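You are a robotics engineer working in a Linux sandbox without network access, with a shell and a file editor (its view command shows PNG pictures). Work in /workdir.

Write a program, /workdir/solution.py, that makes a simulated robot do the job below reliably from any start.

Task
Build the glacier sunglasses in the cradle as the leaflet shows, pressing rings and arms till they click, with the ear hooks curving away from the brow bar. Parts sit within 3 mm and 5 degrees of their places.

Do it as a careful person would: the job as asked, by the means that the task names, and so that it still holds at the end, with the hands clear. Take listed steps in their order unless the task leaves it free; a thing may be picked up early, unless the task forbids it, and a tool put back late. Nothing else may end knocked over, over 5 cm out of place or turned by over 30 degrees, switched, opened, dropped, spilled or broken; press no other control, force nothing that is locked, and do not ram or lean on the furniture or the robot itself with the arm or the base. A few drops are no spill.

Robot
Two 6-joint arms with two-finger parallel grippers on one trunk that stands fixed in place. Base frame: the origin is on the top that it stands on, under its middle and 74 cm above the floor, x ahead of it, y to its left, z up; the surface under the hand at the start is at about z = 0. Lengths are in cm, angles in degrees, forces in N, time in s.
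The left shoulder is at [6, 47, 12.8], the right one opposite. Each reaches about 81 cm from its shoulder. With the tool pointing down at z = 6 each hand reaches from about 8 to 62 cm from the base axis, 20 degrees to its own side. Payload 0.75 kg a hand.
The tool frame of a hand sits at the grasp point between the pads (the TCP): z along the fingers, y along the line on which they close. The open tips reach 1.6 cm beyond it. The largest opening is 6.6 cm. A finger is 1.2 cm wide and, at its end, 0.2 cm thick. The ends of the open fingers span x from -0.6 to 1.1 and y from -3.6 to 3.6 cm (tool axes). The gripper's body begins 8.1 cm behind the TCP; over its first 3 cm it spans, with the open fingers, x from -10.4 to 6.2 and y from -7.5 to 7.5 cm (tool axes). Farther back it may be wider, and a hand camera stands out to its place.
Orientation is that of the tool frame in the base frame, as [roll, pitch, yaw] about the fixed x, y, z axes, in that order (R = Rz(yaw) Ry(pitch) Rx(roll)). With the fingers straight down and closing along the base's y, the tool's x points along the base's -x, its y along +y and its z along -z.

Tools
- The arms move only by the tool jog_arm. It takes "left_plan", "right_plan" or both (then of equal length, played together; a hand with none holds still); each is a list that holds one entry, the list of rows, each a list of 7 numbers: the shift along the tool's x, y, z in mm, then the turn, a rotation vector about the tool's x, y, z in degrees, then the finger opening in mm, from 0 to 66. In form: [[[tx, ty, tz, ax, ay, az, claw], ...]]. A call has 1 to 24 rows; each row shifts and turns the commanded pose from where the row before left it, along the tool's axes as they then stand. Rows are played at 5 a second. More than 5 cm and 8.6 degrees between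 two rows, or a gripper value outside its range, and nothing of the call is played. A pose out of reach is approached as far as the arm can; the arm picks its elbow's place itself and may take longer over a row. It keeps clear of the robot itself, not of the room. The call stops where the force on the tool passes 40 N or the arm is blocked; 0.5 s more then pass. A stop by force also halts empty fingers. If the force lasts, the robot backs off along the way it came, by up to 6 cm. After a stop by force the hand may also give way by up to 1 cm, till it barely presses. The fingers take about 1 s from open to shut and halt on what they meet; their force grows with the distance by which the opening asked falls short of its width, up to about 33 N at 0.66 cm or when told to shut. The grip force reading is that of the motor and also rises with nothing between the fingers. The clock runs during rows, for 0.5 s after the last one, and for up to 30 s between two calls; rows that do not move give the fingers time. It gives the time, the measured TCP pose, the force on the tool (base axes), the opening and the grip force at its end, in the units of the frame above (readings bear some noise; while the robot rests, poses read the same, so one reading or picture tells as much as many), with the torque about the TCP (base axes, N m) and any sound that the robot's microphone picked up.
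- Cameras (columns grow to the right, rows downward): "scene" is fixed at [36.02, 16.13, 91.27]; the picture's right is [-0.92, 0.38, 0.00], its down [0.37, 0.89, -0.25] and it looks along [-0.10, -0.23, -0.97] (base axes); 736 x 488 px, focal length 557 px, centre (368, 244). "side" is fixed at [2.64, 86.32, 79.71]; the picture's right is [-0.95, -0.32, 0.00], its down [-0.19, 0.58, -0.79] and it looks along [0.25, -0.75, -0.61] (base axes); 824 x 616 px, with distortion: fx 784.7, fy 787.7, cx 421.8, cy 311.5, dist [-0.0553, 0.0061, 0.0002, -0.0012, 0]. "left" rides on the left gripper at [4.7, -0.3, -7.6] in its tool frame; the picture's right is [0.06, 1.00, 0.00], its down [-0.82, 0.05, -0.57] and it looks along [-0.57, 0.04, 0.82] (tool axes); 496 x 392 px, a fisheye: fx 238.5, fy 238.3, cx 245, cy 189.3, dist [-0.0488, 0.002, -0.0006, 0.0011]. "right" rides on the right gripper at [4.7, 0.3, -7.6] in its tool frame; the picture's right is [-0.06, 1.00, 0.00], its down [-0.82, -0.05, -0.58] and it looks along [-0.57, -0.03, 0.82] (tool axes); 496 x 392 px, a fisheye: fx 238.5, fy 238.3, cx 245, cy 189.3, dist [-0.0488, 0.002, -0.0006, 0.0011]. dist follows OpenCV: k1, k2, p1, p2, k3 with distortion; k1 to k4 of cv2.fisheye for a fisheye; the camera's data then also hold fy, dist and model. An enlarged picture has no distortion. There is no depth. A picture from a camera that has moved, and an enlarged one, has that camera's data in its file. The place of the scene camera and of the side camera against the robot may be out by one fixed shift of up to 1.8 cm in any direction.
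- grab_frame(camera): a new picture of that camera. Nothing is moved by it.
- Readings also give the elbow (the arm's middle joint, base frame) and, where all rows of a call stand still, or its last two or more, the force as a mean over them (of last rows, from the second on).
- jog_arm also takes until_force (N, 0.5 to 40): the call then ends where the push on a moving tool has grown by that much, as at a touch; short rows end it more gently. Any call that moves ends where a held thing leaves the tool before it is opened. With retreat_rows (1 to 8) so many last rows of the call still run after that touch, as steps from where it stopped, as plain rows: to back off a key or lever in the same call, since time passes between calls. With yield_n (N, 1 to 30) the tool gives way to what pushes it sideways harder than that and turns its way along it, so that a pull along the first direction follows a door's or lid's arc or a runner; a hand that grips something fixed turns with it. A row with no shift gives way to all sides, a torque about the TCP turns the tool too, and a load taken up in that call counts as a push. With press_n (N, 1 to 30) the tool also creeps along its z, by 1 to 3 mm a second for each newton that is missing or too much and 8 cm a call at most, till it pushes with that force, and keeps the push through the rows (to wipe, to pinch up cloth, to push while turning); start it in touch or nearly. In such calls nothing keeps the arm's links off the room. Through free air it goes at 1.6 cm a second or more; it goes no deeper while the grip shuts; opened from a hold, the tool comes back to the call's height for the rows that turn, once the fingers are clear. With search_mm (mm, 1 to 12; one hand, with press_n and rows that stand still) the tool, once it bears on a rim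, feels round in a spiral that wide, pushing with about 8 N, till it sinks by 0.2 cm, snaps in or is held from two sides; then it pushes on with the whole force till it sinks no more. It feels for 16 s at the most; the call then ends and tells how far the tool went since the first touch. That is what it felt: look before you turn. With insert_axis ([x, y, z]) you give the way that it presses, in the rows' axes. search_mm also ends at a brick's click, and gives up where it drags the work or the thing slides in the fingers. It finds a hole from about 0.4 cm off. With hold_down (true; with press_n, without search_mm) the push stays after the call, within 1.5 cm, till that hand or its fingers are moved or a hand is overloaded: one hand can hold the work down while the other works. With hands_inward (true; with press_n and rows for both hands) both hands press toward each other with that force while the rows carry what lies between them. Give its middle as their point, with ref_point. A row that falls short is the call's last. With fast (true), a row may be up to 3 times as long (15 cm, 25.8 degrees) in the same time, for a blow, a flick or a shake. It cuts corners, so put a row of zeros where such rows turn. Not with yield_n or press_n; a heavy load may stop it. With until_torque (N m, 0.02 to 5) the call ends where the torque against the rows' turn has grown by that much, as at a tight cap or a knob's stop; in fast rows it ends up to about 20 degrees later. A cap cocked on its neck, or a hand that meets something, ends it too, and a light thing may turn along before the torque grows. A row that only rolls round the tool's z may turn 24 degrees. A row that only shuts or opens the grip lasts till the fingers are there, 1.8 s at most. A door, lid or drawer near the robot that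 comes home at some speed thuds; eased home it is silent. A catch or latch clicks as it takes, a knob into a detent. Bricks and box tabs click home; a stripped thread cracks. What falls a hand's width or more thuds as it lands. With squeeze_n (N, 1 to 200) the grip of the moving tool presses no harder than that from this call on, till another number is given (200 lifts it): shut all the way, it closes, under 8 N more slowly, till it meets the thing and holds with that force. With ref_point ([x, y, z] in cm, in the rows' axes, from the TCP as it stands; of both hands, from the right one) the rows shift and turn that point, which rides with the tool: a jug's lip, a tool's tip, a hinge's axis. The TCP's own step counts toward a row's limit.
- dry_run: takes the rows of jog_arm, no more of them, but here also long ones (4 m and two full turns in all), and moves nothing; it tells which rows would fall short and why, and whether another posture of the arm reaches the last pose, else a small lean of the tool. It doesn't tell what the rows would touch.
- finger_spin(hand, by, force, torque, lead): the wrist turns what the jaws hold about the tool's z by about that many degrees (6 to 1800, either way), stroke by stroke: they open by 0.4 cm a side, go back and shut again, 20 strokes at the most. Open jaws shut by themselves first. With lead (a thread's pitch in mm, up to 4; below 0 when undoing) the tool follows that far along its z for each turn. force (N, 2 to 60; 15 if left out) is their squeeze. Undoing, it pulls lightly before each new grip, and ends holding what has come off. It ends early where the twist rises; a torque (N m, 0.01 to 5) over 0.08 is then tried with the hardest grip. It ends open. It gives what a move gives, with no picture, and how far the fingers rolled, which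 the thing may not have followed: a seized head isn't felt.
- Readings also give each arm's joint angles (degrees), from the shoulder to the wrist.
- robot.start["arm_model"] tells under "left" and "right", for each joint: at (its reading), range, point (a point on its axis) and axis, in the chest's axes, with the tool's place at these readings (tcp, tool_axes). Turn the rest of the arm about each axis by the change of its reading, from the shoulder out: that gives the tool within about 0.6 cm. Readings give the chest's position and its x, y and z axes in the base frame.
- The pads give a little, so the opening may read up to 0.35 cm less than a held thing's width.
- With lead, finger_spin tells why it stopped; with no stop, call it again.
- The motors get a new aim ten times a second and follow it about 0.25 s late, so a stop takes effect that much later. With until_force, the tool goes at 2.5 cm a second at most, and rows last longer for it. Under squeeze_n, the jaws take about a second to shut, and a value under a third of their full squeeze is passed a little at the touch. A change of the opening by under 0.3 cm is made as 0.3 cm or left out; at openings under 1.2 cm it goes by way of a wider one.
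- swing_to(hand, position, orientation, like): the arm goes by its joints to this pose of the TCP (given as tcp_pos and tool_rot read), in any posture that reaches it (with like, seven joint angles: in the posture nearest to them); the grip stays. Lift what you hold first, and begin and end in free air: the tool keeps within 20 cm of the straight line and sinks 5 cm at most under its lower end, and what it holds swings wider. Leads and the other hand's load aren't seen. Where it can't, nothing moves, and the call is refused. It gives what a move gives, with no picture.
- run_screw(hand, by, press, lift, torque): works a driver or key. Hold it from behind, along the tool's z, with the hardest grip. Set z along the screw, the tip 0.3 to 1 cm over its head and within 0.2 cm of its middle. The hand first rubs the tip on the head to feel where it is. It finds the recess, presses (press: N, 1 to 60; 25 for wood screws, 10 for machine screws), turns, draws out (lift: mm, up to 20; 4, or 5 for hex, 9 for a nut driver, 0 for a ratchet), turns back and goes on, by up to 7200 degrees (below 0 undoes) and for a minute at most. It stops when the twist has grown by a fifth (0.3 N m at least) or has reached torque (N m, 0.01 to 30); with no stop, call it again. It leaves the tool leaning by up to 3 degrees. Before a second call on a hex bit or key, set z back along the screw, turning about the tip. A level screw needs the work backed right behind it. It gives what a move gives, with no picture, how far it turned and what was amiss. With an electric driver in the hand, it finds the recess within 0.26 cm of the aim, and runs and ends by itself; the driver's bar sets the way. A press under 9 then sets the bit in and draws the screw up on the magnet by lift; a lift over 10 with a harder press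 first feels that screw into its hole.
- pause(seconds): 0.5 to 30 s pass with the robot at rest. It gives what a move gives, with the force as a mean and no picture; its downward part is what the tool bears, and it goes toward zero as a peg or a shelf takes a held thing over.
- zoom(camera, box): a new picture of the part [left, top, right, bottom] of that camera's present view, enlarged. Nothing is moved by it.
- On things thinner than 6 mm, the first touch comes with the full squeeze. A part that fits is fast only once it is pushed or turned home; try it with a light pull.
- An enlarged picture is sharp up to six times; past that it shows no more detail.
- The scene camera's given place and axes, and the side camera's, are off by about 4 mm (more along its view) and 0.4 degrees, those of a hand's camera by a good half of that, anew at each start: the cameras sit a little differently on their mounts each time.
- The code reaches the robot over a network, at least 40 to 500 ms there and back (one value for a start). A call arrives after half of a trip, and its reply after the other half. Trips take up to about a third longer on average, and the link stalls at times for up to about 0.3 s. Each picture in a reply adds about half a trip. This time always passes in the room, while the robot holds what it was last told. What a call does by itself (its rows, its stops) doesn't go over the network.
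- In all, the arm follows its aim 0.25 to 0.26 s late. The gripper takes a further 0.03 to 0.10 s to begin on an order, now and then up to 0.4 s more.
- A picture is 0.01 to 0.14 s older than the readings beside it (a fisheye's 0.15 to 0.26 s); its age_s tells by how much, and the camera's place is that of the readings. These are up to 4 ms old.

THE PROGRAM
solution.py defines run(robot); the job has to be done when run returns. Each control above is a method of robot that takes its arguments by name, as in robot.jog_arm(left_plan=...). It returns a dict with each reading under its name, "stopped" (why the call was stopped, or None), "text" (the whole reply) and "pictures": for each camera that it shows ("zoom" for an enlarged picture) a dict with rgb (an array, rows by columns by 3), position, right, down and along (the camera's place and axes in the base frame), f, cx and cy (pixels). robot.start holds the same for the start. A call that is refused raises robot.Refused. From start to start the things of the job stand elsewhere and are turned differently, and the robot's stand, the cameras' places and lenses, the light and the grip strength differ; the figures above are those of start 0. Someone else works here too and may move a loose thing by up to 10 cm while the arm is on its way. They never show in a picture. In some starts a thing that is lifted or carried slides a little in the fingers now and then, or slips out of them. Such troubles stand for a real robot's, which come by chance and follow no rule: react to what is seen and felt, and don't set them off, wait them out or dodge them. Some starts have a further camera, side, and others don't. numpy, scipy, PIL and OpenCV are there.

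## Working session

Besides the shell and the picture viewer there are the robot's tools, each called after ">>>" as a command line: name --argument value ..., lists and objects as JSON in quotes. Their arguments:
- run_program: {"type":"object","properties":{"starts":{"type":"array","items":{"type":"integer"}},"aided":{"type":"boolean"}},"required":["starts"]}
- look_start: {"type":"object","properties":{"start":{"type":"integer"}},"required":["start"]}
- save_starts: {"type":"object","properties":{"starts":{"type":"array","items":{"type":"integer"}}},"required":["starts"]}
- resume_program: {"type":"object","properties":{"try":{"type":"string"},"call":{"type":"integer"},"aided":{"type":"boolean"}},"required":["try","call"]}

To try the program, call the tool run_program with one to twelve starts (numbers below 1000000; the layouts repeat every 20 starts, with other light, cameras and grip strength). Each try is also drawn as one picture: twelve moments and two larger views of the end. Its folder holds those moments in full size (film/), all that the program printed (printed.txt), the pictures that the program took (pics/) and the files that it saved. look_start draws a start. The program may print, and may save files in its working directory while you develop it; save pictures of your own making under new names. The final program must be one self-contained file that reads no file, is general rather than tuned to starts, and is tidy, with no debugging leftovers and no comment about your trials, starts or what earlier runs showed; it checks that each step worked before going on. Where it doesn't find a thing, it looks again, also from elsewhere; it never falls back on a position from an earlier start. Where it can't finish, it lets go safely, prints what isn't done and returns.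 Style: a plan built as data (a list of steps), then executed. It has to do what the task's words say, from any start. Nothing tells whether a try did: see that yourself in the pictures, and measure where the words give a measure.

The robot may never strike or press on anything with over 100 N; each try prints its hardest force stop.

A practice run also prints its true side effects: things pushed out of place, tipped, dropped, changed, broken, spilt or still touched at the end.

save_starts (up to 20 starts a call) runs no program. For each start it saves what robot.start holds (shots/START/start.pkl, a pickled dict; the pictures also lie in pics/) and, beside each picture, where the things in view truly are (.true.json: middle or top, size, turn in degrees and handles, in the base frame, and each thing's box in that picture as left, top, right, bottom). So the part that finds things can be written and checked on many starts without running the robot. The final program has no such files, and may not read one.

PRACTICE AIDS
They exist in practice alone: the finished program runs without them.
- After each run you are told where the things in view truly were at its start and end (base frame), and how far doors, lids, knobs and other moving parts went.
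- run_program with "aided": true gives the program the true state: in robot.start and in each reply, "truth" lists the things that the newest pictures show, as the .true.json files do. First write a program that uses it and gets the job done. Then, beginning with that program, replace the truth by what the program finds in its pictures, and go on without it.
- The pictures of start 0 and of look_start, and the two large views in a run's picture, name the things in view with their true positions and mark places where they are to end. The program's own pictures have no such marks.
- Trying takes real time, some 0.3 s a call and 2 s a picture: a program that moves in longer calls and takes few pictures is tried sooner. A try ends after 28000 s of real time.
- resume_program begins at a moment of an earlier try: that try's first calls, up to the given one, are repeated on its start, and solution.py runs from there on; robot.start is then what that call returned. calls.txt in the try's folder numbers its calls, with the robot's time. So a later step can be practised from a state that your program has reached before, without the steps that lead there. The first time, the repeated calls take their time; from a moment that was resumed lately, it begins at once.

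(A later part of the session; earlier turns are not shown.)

```bash
cd /workdir && cat src/c_vision.py
```

```text
# ---------------------------------------------------------------------------
# Seeing: fit the outlines of the shapes to the edges in the pictures
# ---------------------------------------------------------------------------

DARK = 12.0            # added to colours before their logarithm is taken
MODEL_ERROR = 0.012    # cm by which a true edge may lie off a shape's edge


@dataclass(eq=False)
class Body:
    """A shape at a pose, given in the frame of its parent, with the covariance of that pose."""
    name: str
    shape: Shape = None
    local: np.ndarray = field(default_factory=pose)
    parent: 'Body' = None
    matched: bool = True
    doubt: np.ndarray = field(default_factory=lambda: 1e-8 * np.eye(6))

    @property
    def T(self):
        return self.local if self.parent is None else self.parent.T @ self.local

    @property
    def middle(self):
        return apply(self.T, self.shape.middle)

    def put(self, T, parent=None):
        self.parent = parent
        self.local = T if parent is None else inv(parent.T) @ T

    def lineage(self):
        return [self] + ([] if self.parent is None else self.parent.lineage())

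    def loosen(self, shift, degrees, frame=None, afresh=False):
        """Allow for unseen motion along and about the axes of a frame (the world's, by default)."""
        sigma = np.r_[np.broadcast_to(shift, 3), np.radians(np.broadcast_to(degrees, 3))]
        A = adjoint(inv(self.T) @ (pose(self.T[:3, 3]) if frame is None else frame)) * sigma
        self.doubt = A @ A.T + (0 if afresh else self.doubt)


class Shot:
    """A picture, taken by a camera that is a Body (x right, y down, z ahead)."""

    def __init__(self, picture, camera):
        self.camera = camera
        self.rgb = picture['rgb'].astype(np.float32)
        self.size = np.array(self.rgb.shape[1::-1])
        self.f = np.array([picture['f'], picture.get('fy', picture['f'])])
        self.centre = np.array([picture['cx'], picture['cy']]) - 0.5
        self.fisheye = picture['dist'] if picture.get('model') == 'fisheye' else None

    def bend(self, a):
        return a * np.polyval([*self.fisheye[::-1], 1], a * a)

    def project(self, P):
        """Pixels of points that are given in the camera's frame."""
        if self.fisheye is None:
            return self.centre + self.f * P[..., :2] / np.maximum(P[..., 2:], 1e-3)
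        r = np.maximum(np.linalg.norm(P[..., :2], axis=-1, keepdims=True), 1e-9)
        return self.centre + self.f * P[..., :2] / r * self.bend(np.minimum(np.arctan2(r, P[..., 2:]), 1.5))

    def rays(self, uv):
        """Unit rays of pixels, in the camera's frame."""
        xy = (uv - self.centre) / self.f
        if self.fisheye is None:
            return unit(np.concatenate([xy, np.ones_like(xy[..., :1])], axis=-1))
        table = np.linspace(0, 1.5, 300)
        a = np.interp(np.linalg.norm(xy, axis=-1, keepdims=True), self.bend(table), table)
        return np.concatenate([unit(xy) * np.sin(a), np.cos(a)], axis=-1)

    def pixels(self, P):
        return self.project(apply(inv(self.camera.T), P))

    def shows(self, uv, margin=3):
        inside = ((uv > margin) & (uv < self.size - 1 - margin)).all(-1)
        if self.fisheye is not None:
            inside &= np.linalg.norm(uv - self.centre, axis=-1) < self.size[0] / 2 - 5 - margin
        return inside

    def colours(self, uv):
        uv = uv.astype(np.float32)
        return cv2.remap(self.rgb, uv[..., 0], uv[..., 1], cv2.INTER_LINEAR, borderMode=cv2.BORDER_REPLICATE)

    def cast(self, bodies, uv):
        """What the pixels should show: distance, number of the body, and material."""
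        rays, C = self.rays(uv), self.camera.T
        depth, number = np.full(len(uv), np.inf), np.full(len(uv), -1)
        material = np.full(len(uv), MATERIALS.index('room'))
        for k, body in enumerate(bodies):
            V = inv(body.T) @ C
            d, piece = body.shape.cast(V[:3, 3], rays @ V[:3, :3].T)
            nearer = d < depth
            depth[nearer], number[nearer] = d[nearer], k
            material[nearer] = body.shape.material[piece[nearer]]
        return depth, number, material


def edge_weights():
    """For each pair of materials, weights on log colour that make their step about 1."""
    logs = np.log(np.array([COLOURS[m] for m in MATERIALS]) + DARK)
    shade = np.array([SHADE.get(m, 0.3) for m in MATERIALS])
    weights = np.zeros((len(logs), len(logs), 3))
    for a, b in itertools.permutations(range(len(logs)), 2):
        step = logs[a] - logs[b]
        w = np.linalg.solve(0.012 * np.eye(3) + shade[a] ** 2 + shade[b] ** 2, step)
        if w @ step > 2.0:
            weights[a, b] = w / (w @ step)
    return weights


EDGE_WEIGHTS = edge_weights()


def outline_samples(shot, body, bodies, spacing):
    """Points on the visible outline of a body, with the colour step expected across each."""
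    shape, V = body.shape, inv(shot.camera.T) @ body.T
    edges = shape.outline(inv(V)[:3, 3])
    A, B = (apply(V, shape.corners[edges[:, i]]) for i in (0, 1))
    sweep = np.arccos(np.clip((unit(A) * unit(B)).sum(1), -1, 1))
    wanted = np.minimum(sweep * shot.f[0] / spacing, 400)
    count = np.diff(np.floor(np.cumsum(np.r_[0.5, wanted]))).astype(int)
    e = np.repeat(np.arange(len(edges)), count)
    s = (np.arange(len(e)) - np.repeat(np.cumsum(count) - count, count) + 0.5) / count[e]
    P = A[e] + s[:, None] * (B - A)[e]
    uv = shot.project(P)
    keep = shot.shows(uv, 5) & (P[:, 2] > 0.5)
    e, s, P, uv = e[keep], s[keep], P[keep], uv[keep]
    along = unit(shot.project(P + 0.01 * unit(B - A)[e]) - uv)
    normal = np.c_[along[:, 1], -along[:, 0]]
    inward = shot.project(P + 0.01 * unit(apply(V, shape.centre[edges[e, 2]]) - P)) - uv
    normal *= np.where((normal * inward).sum(1) > 0, -1, 1)[:, None]
    probes = uv + np.array([-2.0, -0.1, 0.1, 2.5])[:, None, None] * normal
    depth, number, material = (a.reshape(4, -1) for a in shot.cast(bodies, probes.reshape(-1, 2)))
    weights = EDGE_WEIGHTS[material[1], material[2]]
    keep = ((number[1] == bodies.index(body)) & (depth[1] > np.linalg.norm(P, axis=1) - 0.6)
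            & (material[1] == shape.material[edges[e, 2]]) & (material[0] == material[1])
            & (material[2] == material[3]) & weights.any(1))
    return dict(P=apply(inv(V), P[keep]), normal=normal[keep], weights=weights[keep],
                edge=edges[e[keep]], s=s[keep], pair=material[1:3, keep].T)


def find_edges(shot, uv, normal, weights, reach):
    """Offset (px) along each normal of the best matching edge within reach; nan where none is."""
    n = int(np.ceil(reach.max())) + 4
    t = np.arange(-n, n + 1)
    along = np.c_[-normal[:, 1], normal[:, 0]]
    line = uv[:, None] + t[:, None] * normal[:, None]
    colour = sum(shot.colours(line + k * along[:, None]) for k in (-2, -1, 0, 1, 2)) / 5
    level = np.einsum('ntc,nc->nt', np.log(colour + DARK), weights)
    step = (level[:, :-4] + level[:, 1:-3] - level[:, 3:-1] - level[:, 4:]) / 2
    t = t[2:-2]
    peak = np.zeros(step.shape, bool)
    peak[:, 1:-1] = (step[:, 1:-1] >= step[:, :-2]) & (step[:, 1:-1] > step[:, 2:]) & (step[:, 1:-1] > 0.2)
    peak &= (np.abs(t) <= reach[:, None] + 0.5) & shot.shows(line[:, 2:-2])
    score = np.where(peak, np.minimum(step, 0.8) * np.exp(-0.7 * (t / reach[:, None]) ** 2), 0)
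    best = np.clip(score.argmax(1), 2, len(t) - 3)
    window = colour[np.arange(len(uv))[:, None], best[:, None] + np.arange(-2, 7).clip(-1, 5)[1:-1]]
    rise = np.diff(window, axis=1)
    rise = np.maximum(np.einsum('ntc,nc->nt', rise, window[:, -2] - window[:, 1]), 0) ** 2
    offset = t[best] + (rise @ (np.arange(6) - 2.5)) / np.maximum(rise.sum(1), 1e-9)
    return np.where(score.max(1) > 0, offset, np.nan)


def residual_rows(shot, body, samples, free):
    """Pixels of the samples, and how their offsets change with the free poses and with place."""
    P = apply(body.T, samples['P'])
    uv = shot.pixels(P)
    slope = np.einsum('knj,nj->nk', shot.pixels(P + 1e-3 * np.eye(3)[:, None]) - uv, samples['normal']) * 1e3
    J = np.zeros((len(P), 6 * len(free)))
    moved, seeing = body.lineage(), shot.camera.lineage()
    for k, other in enumerate(free):
        sign = (other in moved) - (other in seeing)
        if sign:
            T = other.T
            J[:, 6 * k:6 * k + 6] = sign * np.c_[slope @ T[:3, :3], np.cross(P - T[:3, 3], slope) @ T[:3, :3]]
    return uv, J, slope


@dataclass
class Fit:
    """The outcome of a fit: for each body, how many samples were looked for and were found."""
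    sought: dict
    found: dict
    detail: list

    def share(self, body):
        return self.found.get(body, 0) / max(self.sought.get(body, 0), 1)

    def sees(self, body, share=0.6, least=15):
        return self.found.get(body, 0) >= least and self.share(body) >= share


def fit(shots, bodies, free, rounds=7, spacing=9):
    """Move the free bodies, within their doubts, till the outlines lie on the pictures' edges."""
    before = [body.local for body in free]
    doubt = block_diag(*[body.doubt for body in free])
    prior, d = np.linalg.inv(doubt), np.zeros(len(doubt))
    for stage in range(rounds):
        if stage in (0, 2, rounds - 2):
            groups = [(shot, body, outline_samples(shot, body, bodies, spacing))
                      for shot in shots for body in bodies if body.matched]
            groups = [group for group in groups if len(group[2]['P'])]
        targets = []
        for shot, body, samples in groups:
            uv, J, slope = residual_rows(shot, body, samples, free)
            floor = np.hypot(0.45, MODEL_ERROR * np.linalg.norm(slope, axis=1))
            reach = np.clip(2.5 * np.sqrt(((J @ doubt) * J).sum(1)), 2 + 2 * floor, 70)
            offset = find_edges(shot, uv, samples['normal'], samples['weights'], reach)
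            targets.append(((uv * samples['normal']).sum(1) + offset, floor, reach))
        for narrow in (0.5, 0.2, 0.08):
            H, g, detail = prior.copy(), -prior @ d, []
            for (shot, body, samples), (target, floor, reach) in zip(groups, targets):
                uv, J, _ = residual_rows(shot, body, samples, free)
                miss = np.nan_to_num(target - (uv * samples['normal']).sum(1), nan=1e3)
                scale = np.maximum(floor, narrow * reach)
                w = (1 + (miss / scale / 2) ** 2) ** -2 / scale ** 2 / 4
                H += J.T @ (w[:, None] * J)
                g += J.T @ (w * miss)
                detail.append((shot, body, samples, uv, miss, floor))
            d = d + np.linalg.solve(H, g)
            for body, T, step in zip(free, before, d.reshape(-1, 6)):
                body.local = T @ twist(step)
        after = np.linalg.inv(H)
        doubt = 0.25 * doubt + after
    for k, body in enumerate(free):
        body.doubt = after[6 * k:6 * k + 6, 6 * k:6 * k + 6]
    sought, found = {}, {}
    for _, body, _, _, miss, floor in detail:
        sought[body] = sought.get(body, 0) + len(miss)
        found[body] = found.get(body, 0) + int((np.abs(miss) < 2.5 * floor).sum())
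    return Fit(sought, found, detail)
```

```bash
cd /workdir && cat src/d_chain.py src/e_hand.py src/f_scene.py
```

```text
# ---------------------------------------------------------------------------
# Kinematics of one arm
# ---------------------------------------------------------------------------

JOINTS = [0, 1, 3, 4, 5, 6]    # waist, shoulder, elbow, forearm roll, wrist pitch, wrist roll


class Chain:
    """Joint angles (radians) to the tool's pose in the base frame, and back."""

    def __init__(self, start, side):
        model, chest = start['arm_model'][side], np.array(start['chest position'])
        self.zero = np.radians(model['at'])[JOINTS]
        self.limits = np.radians(model['range'])[JOINTS]
        self.points = np.array(model['point'])[JOINTS] + chest
        self.axes = unit(np.array(model['axis'])[JOINTS])
        self.tool = pose(np.array(model['tcp']) + chest, nearest_rotation(np.array(model['tool_axes']).T))
        self.wrist = apply(inv(self.tool), self.points[4])
        self.span = sum(np.linalg.norm(self.points[a] - self.points[b]) for a, b in ((1, 2), (2, 4)))

    def links(self, q):
        """How far each link has moved from where the model gives it."""
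        T, moved = pose(), []
        for point, axis, angle in zip(self.points, self.axes, q - self.zero):
            R = rot(axis * angle)
            T = T @ pose(point - R @ point, R)
            moved.append(T)
        return np.array(moved)

    def forward(self, q):
        return self.links(q)[-1] @ self.tool

    def jacobian(self, q):
        """The tool's pose, and its shift and turn (base axes) for each joint."""
        links = self.links(q)
        T = links[-1] @ self.tool
        axes = np.einsum('nij,nj->ni', links[:, :3, :3], self.axes)
        points = np.einsum('nij,nj->ni', links[:, :3, :3], self.points) + links[:, :3, 3]
        return T, np.hstack([np.cross(axes, T[:3, 3] - points), axes]).T

    def forearm(self, q):
        """A frame at the wrist whose z points away from the elbow."""
        link = self.links(q)[2]
        along, across = unit(self.points[4] - self.points[2]), self.axes[2]
        return link @ pose(self.points[4], np.column_stack([across, np.cross(along, across), along]))

    def guess(self, T):
        reach, rest = (p - self.points[1] for p in (apply(T, self.wrist), self.points[4]))
        waist = (np.arctan2(reach[1], reach[0]) - np.arctan2(rest[1], rest[0])) * self.axes[0, 2]
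        q = np.r_[self.zero[0] + waist, np.radians([25, 60, 0, 70, 0])]
        q[5] = rotvec(self.forward(q)[:3, :3].T @ T[:3, :3])[2] * (self.axes[5] @ self.tool[:3, 2])
        return q

    def inverse(self, T, near=None):
        """The joint angles for a pose, with the wrist bent down; None if there are none."""
        if np.linalg.norm(apply(T, self.wrist) - self.points[1]) > self.span - 0.1:
            return None
        q = self.guess(T) if near is None else near.copy()
        for _ in range(40):
            F, J = self.jacobian(q)
            miss = np.r_[T[:3, 3] - F[:3, 3], rotvec(T[:3, :3] @ F[:3, :3].T)]
            if np.abs(miss).max() < 1e-5:
                break
            step = np.linalg.solve(J.T @ J + 1e-6 * np.eye(6), J.T @ miss)
            q += step * min(1, 0.5 / np.abs(step).max())
        else:
            return None
        if near is None:
            if np.sin(q[4]) < 0:
                q = q * (1, 1, 1, 1, -1, 1) + (0, 0, 0, np.pi, 0, np.pi)
            q = (q + np.pi) % (2 * np.pi) - np.pi
        return q

    def strain(self, q):
        """How awkward a posture is: 0 at ease, infinite near a limit or a stretched-out joint."""
        if q is None:
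            return np.inf
        room = np.degrees(np.minimum(q - self.limits[:, 0], self.limits[:, 1] - q))
        _, _, elbow, roll, pitch, _ = np.degrees(q)
        if room.min() < 7 or elbow < 25 or pitch < 14 or abs(roll) > 135:
            return np.inf
        return (max(0, 42 - elbow) / 15) ** 2 + (max(0, 35 - pitch) / 15) ** 2 + (roll / 110) ** 2
# ---------------------------------------------------------------------------
# One hand: its commands, its readings, its camera and where it truly is
# ---------------------------------------------------------------------------

WIDEST = 6.6

# Spreads of what parts a hand from its readings: the base's pose in the world, an offset
# in each joint, and a rest in the tool's frame that fades as the posture changes.
MOUNT_SPREAD = np.r_[2.5, 2.5, 0.15, np.radians([0.2, 0.2, 4.0])]
OFFSET_SPREAD = np.radians([1.0, 1.0, 1.0, 2.5, 2.5, 2.5])
REST_SPREAD = np.r_[np.full(3, 0.12), np.radians(np.full(3, 0.5))]
REST_FADES = np.radians(60)


class Trouble(Exception):
    """Something did not go as it should; the step may be tried again."""


class Slipped(Trouble):
    """The held part has left the fingers."""


def read_pose(reply, side):
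    angles = reply[side + '_tool_rot']
    return pose(reply[side + '_tcp_pos'], Rotation.from_euler('xyz', angles, degrees=True).as_matrix())


def camera_pose(picture):
    axes = np.column_stack([picture['right'], picture['down'], picture['along']])
    return pose(picture['position'], nearest_rotation(axes))


class Hand:
    def __init__(self, robot, side):
        self.robot, self.side = robot, side
        self.chain = Chain(robot.start, side)
        self.aim = read_pose(robot.start, side)
        self.q = np.radians(robot.start[side + '_joint angles'])[JOINTS]
        self.opening = self.width = WIDEST
        self.heard = []
        self.poised = False
        self.held, self.held_width = None, 0.0
        self.mount = pose()
        self.errors = np.zeros(18)
        self.doubt = np.diag(np.r_[MOUNT_SPREAD, OFFSET_SPREAD, REST_SPREAD] ** 2)
        self.tool = Body('tool')
        self.camera = Body('camera', None, inv(self.aim) @ camera_pose(robot.start['pictures'][side]), self.tool)
        self.first_shot = Shot(robot.start['pictures'][side], self.camera)
        self.partner = None
        self.fingers = [Body(name, SHAPES[name], parent=self.tool, matched=False) for name in ('finger+', 'finger-')]
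        self.palm = Body('palm', SHAPES['palm'], parent=self.tool, matched=False)
        self.forearm = Body('forearm', SHAPES['forearm'], matched=False)
        self.bodies = self.fingers + [self.palm, self.forearm]
        self.absorb(robot.start)

    @property
    def base(self):
        return self.mount @ twist(self.errors[:6])

    def true_pose(self, q, errors=None):
        e = self.errors if errors is None else errors
        return self.mount @ twist(e[:6]) @ self.chain.forward(q + e[6:12]) @ twist(e[12:])

    def joints(self, T, near=None):
        """The joint readings at which the tool truly has the pose T; None if it is out of reach."""
        q = self.chain.inverse(inv(self.base) @ T @ inv(twist(self.errors[12:])), near)
        return None if q is None else q - self.errors[6:12]

    def outline_at(self, q, width):
        """The shapes of the hand and its forearm, and their poses, in a posture."""
        T = self.true_pose(q)
        poses = [T @ pose((0, s * width / 2, 0)) for s in BOTH] + [T, self.base @ self.chain.forearm(q)]
        return list(zip([body.shape for body in self.bodies], poses))

    def absorb(self, reply):
        """Take in new readings. The joint angles are coarse, and are refined by the tool's pose."""
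        self.width = reply[self.side + '_grip_width']
        coarse = np.radians(reply[self.side + '_joint angles'])[JOINTS]
        q = self.chain.inverse(read_pose(reply, self.side), coarse)
        q = coarse if q is None else q
        keep = np.r_[np.ones(12), np.full(6, np.exp(-np.linalg.norm(q - self.q) / REST_FADES))]
        self.errors = self.errors * keep
        self.doubt = self.doubt * np.outer(keep, keep)
        self.doubt[12:, 12:] += np.diag(REST_SPREAD ** 2 * (1.005 - keep[12:] ** 2))
        self.q = q
        self.tool.local = self.true_pose(q)
        self.forearm.local = self.base @ self.chain.forearm(q)
        for finger, s in zip(self.fingers, BOTH):
            finger.local = pose((0, s * self.width / 2, 0))

    def sensitivity(self):
        back = inv(self.true_pose(self.q))
        return np.column_stack([untwist(back @ self.true_pose(self.q, self.errors + 1e-4 * e)) * 1e4
                                for e in np.eye(18)])

    def expect(self):
        """Set the tool's pose and doubt to what the readings tell."""
        H = self.sensitivity()
        self.tool.local, self.tool.doubt = self.true_pose(self.q), H @ self.doubt @ H.T

    def learn(self):
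        """Correct the errors by the pose and doubt that the pictures gave the tool."""
        H = self.sensitivity()
        before = H @ self.doubt @ H.T
        gain = self.doubt @ H.T @ np.linalg.inv(before)
        for _ in range(4):
            self.errors = self.errors + gain @ untwist(inv(self.true_pose(self.q)) @ self.tool.T)
        self.doubt = self.doubt - gain @ (before - self.tool.doubt) @ gain.T

    def shot(self, focus=None, radius=None):
        """A whole picture, or an enlarged one of what lies within radius of the point focus."""
        if focus is None:
            picture = self.robot.grab_frame(camera=self.side)['pictures'][self.side]
        else:
            whole = self.first_shot
            half = whole.f[0] * np.arctan2(radius, np.linalg.norm(focus - self.camera.T[:3, 3]))
            half = np.clip(half, 42, 150)
            u, v = np.clip(whole.pixels(np.asarray(focus)), half, whole.size - half)
            box_ = [int(u - half), int(v - half), int(u + half), int(v + half)]
            picture = self.robot.zoom(camera=self.side, box=box_)['pictures']['zoom']
        return Shot(picture, self.camera)

    def play(self, aims, opening=None, **options):
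        """Send the aims (base frame) as rows. Gives the reason for a stop, or None."""
        self.poised = False
        if opening is not None:
            self.opening = float(np.clip(opening, 0, WIDEST))
        for first in range(0, len(aims), 24):
            rows, aim = [], self.aim
            for T in aims[first:first + 24]:
                d = untwist(inv(aim) @ T)
                shift, angles = (10 * d[:3]).round(1), np.degrees(d[3:]).round(2)
                rows.append([*shift.tolist(), *angles.tolist(), 10 * self.opening])
                aim = aim @ twist(np.r_[shift / 10, np.radians(angles)])
            reply = self.robot.jog_arm(**{self.side + '_plan': [rows]}, **options)
            self.aim = aim
            self.heard += re.findall(r'heard: (.*)', reply['text'])
            for hand in (self, self.partner):
                hand.absorb(reply)
            if reply['stopped']:
                self.aim = read_pose(reply, self.side)
                return reply['stopped']
        return None

    def correction(self, T, point=(0, 0, 0), share=1.0):
        """The aim, changed by what the tool lacks to have the pose T; point is given in its frame."""
        q = self.joints(T, self.q)
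        if q is None:
            raise Trouble('a pose is out of reach')
        now, goal = self.chain.forward(self.q), self.chain.forward(q)
        R = rot(share * rotvec(goal[:3, :3] @ now[:3, :3].T)) @ self.aim[:3, :3]
        at = apply(self.aim, point) + share * (apply(goal, point) - apply(now, point))
        return pose(at - R @ np.asarray(point, float), R)

    def lead(self, aim, T):
        """How far an aim lies below the reading that goes with the true pose T."""
        return self.chain.forward(self.joints(T, self.q))[2, 3] - aim[2, 3]
# ---------------------------------------------------------------------------
# The scene: what stands where, kept up to date by looking
# ---------------------------------------------------------------------------

# Room (cm) that each piece of a hand keeps from things, beyond what a move asks for.
SLACK = {SHAPES['palm']: 0.6, SHAPES['forearm']: 1.5}
HANDS_APART = 2.0


def separation(a, A, b, B, within):
    """Distance between the shapes a and b at the poses A and B, at most within."""
    V = inv(B) @ A
    if (np.abs(apply(V, a.middle) - b.middle) > b.half + np.abs(V[:3, :3]) @ a.half + within).any():
        return within
    return min(b.distance(apply(V, a.points), within).min(), a.distance(apply(inv(V), b.points), within).min())


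class Scene:
    def __init__(self, robot):
        self.robot = robot
        self.hands = [Hand(robot, side) for side in ('left', 'right')]
        for hand, partner in zip(self.hands, self.hands[::-1]):
            hand.partner = partner
        self.board = Body('board', SHAPES['board'])
        self.fixtures = [self.board] + [Body(name, SHAPES[name], matched=False) for name in ('table', 'leaflet')]
        self.parts = []

    def bodies(self):
        return self.fixtures + self.parts + [body for hand in self.hands for body in hand.bodies]

    def look(self, *views):
        """Take a picture for each view (hand, focus, radius) and fit hands and parts to them all."""
        reply = self.robot.pause(seconds=0.5)
        for hand in self.hands:
            hand.absorb(reply)
        return self.study([(hand, hand.shot(focus, radius)) for hand, focus, radius in views])

    def study(self, shots):
        """Fit to (hand, shot) pairs; what fits badly is given more play and fitted again."""
        hands = [hand for hand in self.hands if any(hand is h for h, _ in shots)]
        free = [hand.tool for hand in hands] + self.parts
        for part in self.parts:
            part.loosen(0.01, 0.15)
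        kept = [(part.local, part.doubt) for part in self.parts]
        best, poor = None, []
        for widen in (0, 1, 3):
            for part, (local, doubt) in zip(self.parts, kept):
                part.local, part.doubt = local, doubt
                if part in poor:
                    part.loosen(0.12 * widen, 2.5 * widen)
            for hand in hands:
                if self.board in poor:
                    hand.doubt[12:, 12:] += np.diag(2 * widen * REST_SPREAD) ** 2
                hand.expect()
            result = fit([shot for _, shot in shots], self.bodies(), free)
            if best is None or sum(result.found.values()) > 1.04 * sum(best[0].found.values()):
                best = result, [(body.local, body.doubt) for body in free], [hand.doubt.copy() for hand in hands]
            poor = [body for body, n in best[0].sought.items() if n >= 25 and best[0].share(body) < 0.55]
            if not poor:
                break
        result, poses, doubts = best
        if sum(result.found.values()) < max(30, 0.4 * sum(result.sought.values())):
            result, poses = Fit(result.sought, {}, result.detail), [None] * len(hands) + kept
        for body, fitted in zip(free, poses):
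            body.local, body.doubt = fitted or (body.local, body.doubt)
        for hand, doubt in zip(hands, doubts):
            hand.doubt = doubt
            hand.learn() if result.found else hand.expect()
        return result

    def jolt(self):
        """Allow for the board having slid under a touch."""
        for hand in self.hands:
            A = adjoint(inv(hand.base)) * np.r_[0.08, 0.08, 0, 0, 0, np.radians(0.2)]
            hand.doubt[:6, :6] += A @ A.T

    def in_sight(self, eye, focus, size, bodies):
        """Whether nothing hides what lies within size of the focus."""
        targets = focus + 0.6 * size * np.vstack([np.zeros(3), np.eye(3), -np.eye(3)[:2]])
        distance = np.linalg.norm(focus - eye)
        for body in bodies:
            V = inv(body.T)
            if body.shape.cast(apply(V, eye), unit(targets - eye) @ V[:3, :3].T)[0].min() < distance - 3 * size:
                return False
        return True

    def clearance(self, outline, ignore=(), within=1.5):
        """Least room between the (shape, pose) pairs of an outline and the things of the scene."""
        least = within
        for body in self.fixtures + self.parts:
            if body not in ignore and all(other.name != 'tool' for other in body.lineage()):
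                B = body.T
                for shape, T in outline:
                    slack = SLACK.get(shape, 0)
                    least = min(least, separation(shape, T, body.shape, B, within + slack) - slack)
        return least

    def room(self, hand, q, width=None, ignore=(), within=1.5, alone=False):
        """Least room around a hand and what it holds, in a posture."""
        outline = hand.outline_at(q, hand.width if width is None else width)
        if hand.held is not None:
            outline.append((hand.held.shape, hand.true_pose(q) @ hand.held.local))
        least = self.clearance(outline, ignore, within)
        for body in [] if alone else hand.partner.bodies:
            for shape, T in outline:
                least = min(least, separation(shape, T, body.shape, body.T, within + HANDS_APART) - HANDS_APART)
        return least
```

```bash
cd /workdir && cat src/g_motion.py src/h_grasps.py
```

```text
# ---------------------------------------------------------------------------
# Moving: long ways through free air, and short ones with care
# ---------------------------------------------------------------------------

# How far (degrees) each joint's aim can lie below and above its reading in free air.
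FREE_LAG = np.radians([[-0.4, -1.9, -1.0, -0.7, -1.0, -0.7], [0.4, 0.9, 1.0, 0.7, 1.0, 0.7]])
SAG = 0.5        # cm by which the aim is kept above a way, as the arm hangs below it
BERTH = 1.3      # cm of room kept on long ways
RUN_UP = 1.8     # cm of slow way in which the joints take up their play
TOUCH = 0.4      # cm by which the aim gains on a tool that has met something
LEAD_LIMIT = 1.8  # cm by which the aim may lie below the tool in free air


def check(hand, stopped):
    """Raise the trouble that a move's stop or the fingers' width tells of."""
    for each in (hand, hand.partner):
        if each.held is not None and (each.width < each.held_width - 0.25 or 'left the tool' in (stopped or '')):
            raise Slipped(f'the {each.held.name} slipped out of the {each.side} hand')
    if stopped:
        raise Trouble(f'the {hand.side} hand was stopped: {stopped}')


def sweep(hand, a, b):
    """Postures from a to b, evenly in the joints and close enough together for rows."""
    coarse = [hand.true_pose(q) for q in np.linspace(a, b, 7)]
    distance, angle = np.max([gap(A, B) for A, B in zip(coarse, coarse[1:])], axis=0) * 6
    return list(np.linspace(a, b, 1 + max(1, int(np.ceil(max(distance / 2.2, angle / 7)))))[1:])


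def straight(hand, a, b):
    """Postures from a to b that keep the tool on a straight line."""
    postures = [hand.joints(T, a) for T in line(hand.true_pose(a), hand.true_pose(b), 1.5)]
    return sweep(hand, a, b) if any(q is None for q in postures) else postures


def raised(hand, q, height, backward):
    """A posture with the tool at least at that height: straight up or back along the fingers, as it can be reached."""
    T = hand.true_pose(q)
    rise, up = height - T[2, 3], T[:3, 2] / min(T[2, 2], -0.5) if backward else Z
    inward = unit((apply(hand.base, hand.chain.points[1]) - T[:3, 3]) * (1, 1, 0))
    for pull in (0, 0.2, 0.4, 0.8, 1.4) if rise > 0.5 else ():
        above = hand.joints(shifted(T, rise * (up + pull * inward)), q)
        if np.isfinite(hand.chain.strain(above)):
            return above
    return q


def roundabout(hand, goal, free):
    """Legs found by growing a tree of random steps from each end till the two can be joined."""
    random, trees = np.random.default_rng(0), ([[hand.q]], [[goal]])
    for k in range(600):
        tree, other = trees[k % 2], trees[1 - k % 2]
        way = tree[random.integers(len(tree))]
        T, size = hand.true_pose(way[-1]), random.uniform(0.3, 1)
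        T = shifted(T, size * random.normal((0, 0, 4), 5)) @ pose(R=rot(size * random.normal(0, 0.25, 3)))
        q = hand.joints(T, way[-1])
        if np.isfinite(hand.chain.strain(q)) and free(sweep(hand, way[-1], q)):
            tree.append(way + [q])
            rest = min(other, key=lambda w: np.abs(w[-1] - q)[:3].sum() + 0.1 * random.random())
            if free(sweep(hand, q, rest[-1])):
                stops = (tree[-1] + rest[::-1])[::1 - 2 * (k % 2)]
                return [sweep(hand, a, b) for a, b in zip(stops, stops[1:])]
    return None


def find_way(scene, hand, goal):
    """Legs (lists of postures) that lead low to the goal without touching anything; None if none do."""
    ends = [(hand.true_pose(q)[:3, 3], scene.room(hand, q) - 0.1) for q in (hand.q, goal)]

    def free(postures, berth=BERTH):
        for q in postures:
            at = hand.true_pose(q)[:3, 3]
            if scene.room(hand, q) < min(berth, *[room + 0.15 * np.linalg.norm(at - end) for end, room in ends]):
                return False
        return True

    low = min(end[2] for end, _ in ends)
    for rise, backward in itertools.product((0, 2, 4, 7, 10, 14, 18, 23, 29), (False, True)):
        stops = [hand.q, *[raised(hand, q, low + rise, backward) for q in (hand.q, goal)], goal]
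        legs = [way(hand, a, b) for way, a, b in zip((straight, sweep, straight), stops, stops[1:]) if a is not b]
        if all(map(free, legs)):
            return legs
    return roundabout(hand, goal, lambda postures: free(postures, 0.7 * BERTH))


def travel(scene, hand, T):
    goal = hand.joints(T)
    legs = None if goal is None else find_way(scene, hand, goal)
    if legs is None:
        raise Trouble(f'there is no free way for the {hand.side} hand')
    for leg in legs:
        aims = [shifted(hand.chain.forward(q), SAG * Z) for q in leg]
        check(hand, hand.play(line(hand.aim, aims[0], 3.0) + aims[1:] + aims[-1:]))
        aimed = hand.chain.inverse(hand.aim, hand.q)
        if aimed is not None:
            hand.aim = hand.chain.forward(hand.q + np.clip(aimed - hand.q, *FREE_LAG))


def line(A, B, stride):
    """Poses from A to B, at most stride (cm) apart."""
    distance, angle = gap(A, B)
    n = max(1, int(np.ceil(max(distance, 0.4 * angle) / stride)))
    return [blend(A, B, (k + 1) / n) for k in range(n)]


def shift(hand, d, stride=0.3, **options):
    check(hand, hand.play(line(hand.aim, shifted(hand.aim, hand.base[:3, :3].T @ d), stride), **options))


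def lack(hand, T, point=(0, 0, 0), back=Z):
    """What a point of the tool lacks to be where it is at the pose T: sideways, backward, and the angle."""
    miss = apply(T, point) - apply(hand.tool.T, point)
    return np.linalg.norm(np.cross(miss, back)), miss @ back, gap(hand.tool.T, T)[1]


def settle(hand, T, within=0.1, height=0.15, point=(0, 0, 0), back=Z, tries=7):
    """Come in on the pose T by the same slow way, each time aiming off by what was missed.

    Friction then holds every joint back alike, so a move that goes on from here keeps its line.
    """
    for attempt in range(tries):
        aside, ahead, angle = lack(hand, T, point, back)
        if hand.poised and aside < within and abs(ahead) < height and angle < 1.0:
            return True
        share = 1.0 if attempt < 2 else max(0.45, 1.5 / attempt) if aside < 0.15 else 0.9
        aim = hand.correction(T, point, share)
        if hand.lead(aim, T) > LEAD_LIMIT:
            raise Trouble(f'something holds the {hand.side} hand up')
        top = shifted(aim, RUN_UP * hand.base[:3, :3].T @ back)
        way_out, way_in = line(hand.aim, top, 0.45), line(top, aim, 0.13)
        for aims in [way_out + way_in] if len(way_out + way_in) <= 24 else [way_out, way_in]:
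            check(hand, hand.play(aims))
        hand.poised = True
    aside, ahead, _ = lack(hand, T, point, back)
    return aside < within and abs(ahead) < height


def sink(hand, depth, firm=TOUCH, way=-Z, step=0.25):
    """Go on by depth, or till the aim leads by firm (cm) more than it did. Gives that extra lead."""
    start, aimed = hand.tool.T[:3, 3], 0.0
    while True:
        gone = (hand.tool.T[:3, 3] - start) @ way
        if gone > depth - 0.04 or aimed - gone > firm:
            return aimed - gone
        more = np.clip(depth - gone, 0.1, step)
        shift(hand, more * way, 0.08)
        aimed += more


def draw(hand, distance, way=Z, step=0.6):
    """Draw the tool out along a straight line, checking by the readings that it goes so far."""
    start = hand.tool.T
    for _ in range(int(distance / step) + 8):
        gone = (hand.tool.T[:3, 3] - start[:3, 3]) @ way
        if gone > distance:
            return
        aim = hand.correction(shifted(start, gone * way), (0, 0, FINGERTIP), 0.7)
        check(hand, hand.play(line(hand.aim, shifted(aim, step * hand.base[:3, :3].T @ way), step / 3)))
    raise Trouble(f'something holds the {hand.side} hand down')


def set_opening(hand, opening, **options):
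    poised = hand.poised
    hand.play([hand.aim] * 2, opening, **options)
    hand.poised = poised


def vantage(scene, hand, focus, across=None, size=1.0, unlike=()):
    """A free pose with a clear view of the focus, if need be across another line of sight."""
    offers = []
    for yaw, lean, distance in itertools.product(range(0, 360, 20), (0, 20, 35, 50), (8, 11, 15, 20)):
        T = pose(focus, tool_axes(yaw, lean)) @ pose((0, 0, -distance))
        sight = unit(focus - apply(T, hand.camera.local[:3, 3]))
        slant = 0 if across is None else 4 * (sight @ across) ** 2
        offers.append((distance / 10 + slant + sum(3 * max(0, sight @ u) ** 8 for u in unlike), T))
    best, others = (np.inf, None), [body for body in scene.bodies() if body not in hand.bodies]
    for cost, T in sorted(offers, key=lambda offer: offer[0]):
        if cost > best[0]:
            break
        q = hand.joints(T)
        cost += hand.chain.strain(q)
        if cost < best[0] and scene.room(hand, q, WIDEST, within=2.5) > 2.0:
            eye = apply(T, hand.camera.local[:3, 3])
            if scene.in_sight(eye, focus, size, others):
                best = cost, T
    return best[1]
# ---------------------------------------------------------------------------
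# Grasps, and routes by which a part gets to its place
# ---------------------------------------------------------------------------

BACK_OFF = 3.5    # cm from which a grasp is approached, and to which the hand withdraws
SPARE = 1.2       # cm by which the fingers open wider than a part


@dataclass(eq=False)
class Grasp:
    """The tool's pose in a part's frame, and the part's width between the pads."""
    pose: np.ndarray
    width: float
    cost: float

    @property
    def opening(self):
        return min(WIDEST, max(self.width + SPARE, 1.8))

    @property
    def wide(self):
        return min(WIDEST, self.width + 2.4 * BERTH)


def pinches(at, width, bite, yaws, leans, cost=0.0):
    """Grasps whose pads meet the point at, bite (cm) from their ends, closing across each yaw."""
    return [Grasp(pose(at, tool_axes(yaw, lean)) @ pose((-0.07, 0, bite - FINGERTIP)), width,
                  cost + (lean / 45) ** 2 + (lean < 0)) for yaw in yaws for lean in leans]


ACROSS_X, ACROSS_Y, ALL_ROUND = (90, -90), (0, 180), range(0, 360, 20)
LEANS = (0, 15, 28, 40, 52, -20, -40)
GRASPS = {
    'frame': [g for s in BOTH for g in pinches((0, s * RIM_Y, 0.35), 5.5, 0.33, ACROSS_X, (0, 12, 24, -12))],
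    'lens': pinches((0, 0, 0.1), 4.5, 0.25, ALL_ROUND, (0, 12, 24)),
    'ring': pinches((0, 0, 0.42), 5.28, 0.3, ALL_ROUND, (0, 12, 24)),
    'arm': pinches((0, 0, 4.2), 0.39, 0.8, ACROSS_Y, LEANS) + pinches((0, 0, 4.2), 0.89, 0.8, ACROSS_X, LEANS, 0.5),
    'shield': (pinches((0, 0, 2.2), 0.9, 0.7, ACROSS_Y, LEANS)
               + pinches((0, 0, 0.8), 4.3, 0.3, ACROSS_X, LEANS, 1.0)),
    'hook': (pinches((0, 0, 1.4), 0.65, 0.6, ACROSS_Y, LEANS)
             + pinches((0, 0, 1.3), 0.86, 0.5, ACROSS_X, (40, 52, -40), 0.3)),
}
# Turns about its upright axis that leave a part as it was.
SAME = {'frame': (0,), 'lens': ALL_ROUND, 'ring': ALL_ROUND, 'arm': (0, 180), 'shield': (0, 180), 'hook': (0,)}


def backed(T, distance=BACK_OFF):
    return T @ pose((0, 0, -distance))


class Planner:
    """Costs of holding one part at some poses, by either hand and with any grasp."""

    def __init__(self, scene, part):
        self.scene, self.part, self.known = scene, part, {}

    def cost(self, hand, grasp, P, rise):
        """Cost of the grasp with the part at P, from where it has to move rise (cm) along its axis."""
        T = P @ grasp.pose
        key = hand.side, rise, grasp.width, (T.round(2) + 0.0).tobytes()
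            self.known[key] = self.judge(hand, grasp, T, rise)

    def judge(self, hand, grasp, T, rise):
        if T[2, 2] > -0.45:
            return np.inf
        postures = [hand.joints(T)]
        for other in (backed(T), shifted(T, rise * Z)):
            if np.isinf(hand.chain.strain(postures[-1])):
                return np.inf
            postures.append(hand.joints(other, postures[0]))
        cost = max(map(hand.chain.strain, postures))
        for q, least, width in zip(postures, (-0.03, 0.3, 0.0), (grasp.opening, grasp.wide, grasp.opening)):
            if np.isinf(cost):
                break
            outline = hand.outline_at(q, width)
            room = self.scene.clearance(outline, [self.part], 0.8)
            cost += np.inf if room < least else 0.8 - room
        return cost

    def best(self, P, rise, targets, target_rise):
        """The cheapest (cost, hand, grasp, target) that takes the part from P to one of the targets."""
        best = (np.inf, None, None, None)
        for grasp in sorted(GRASPS[self.part.name], key=lambda g: g.cost):
            for hand in self.scene.hands:
                if grasp.cost < best[0]:
                    first = grasp.cost + self.cost(hand, grasp, P, rise)
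                    for target in targets:
                        if first < best[0]:
                            swing = gap(P, target)[1] / 180
                            total = first + swing + self.cost(hand, grasp, target, target_rise)
                            best = min(best, (total, hand, grasp, target), key=lambda b: b[0])
        return best
```

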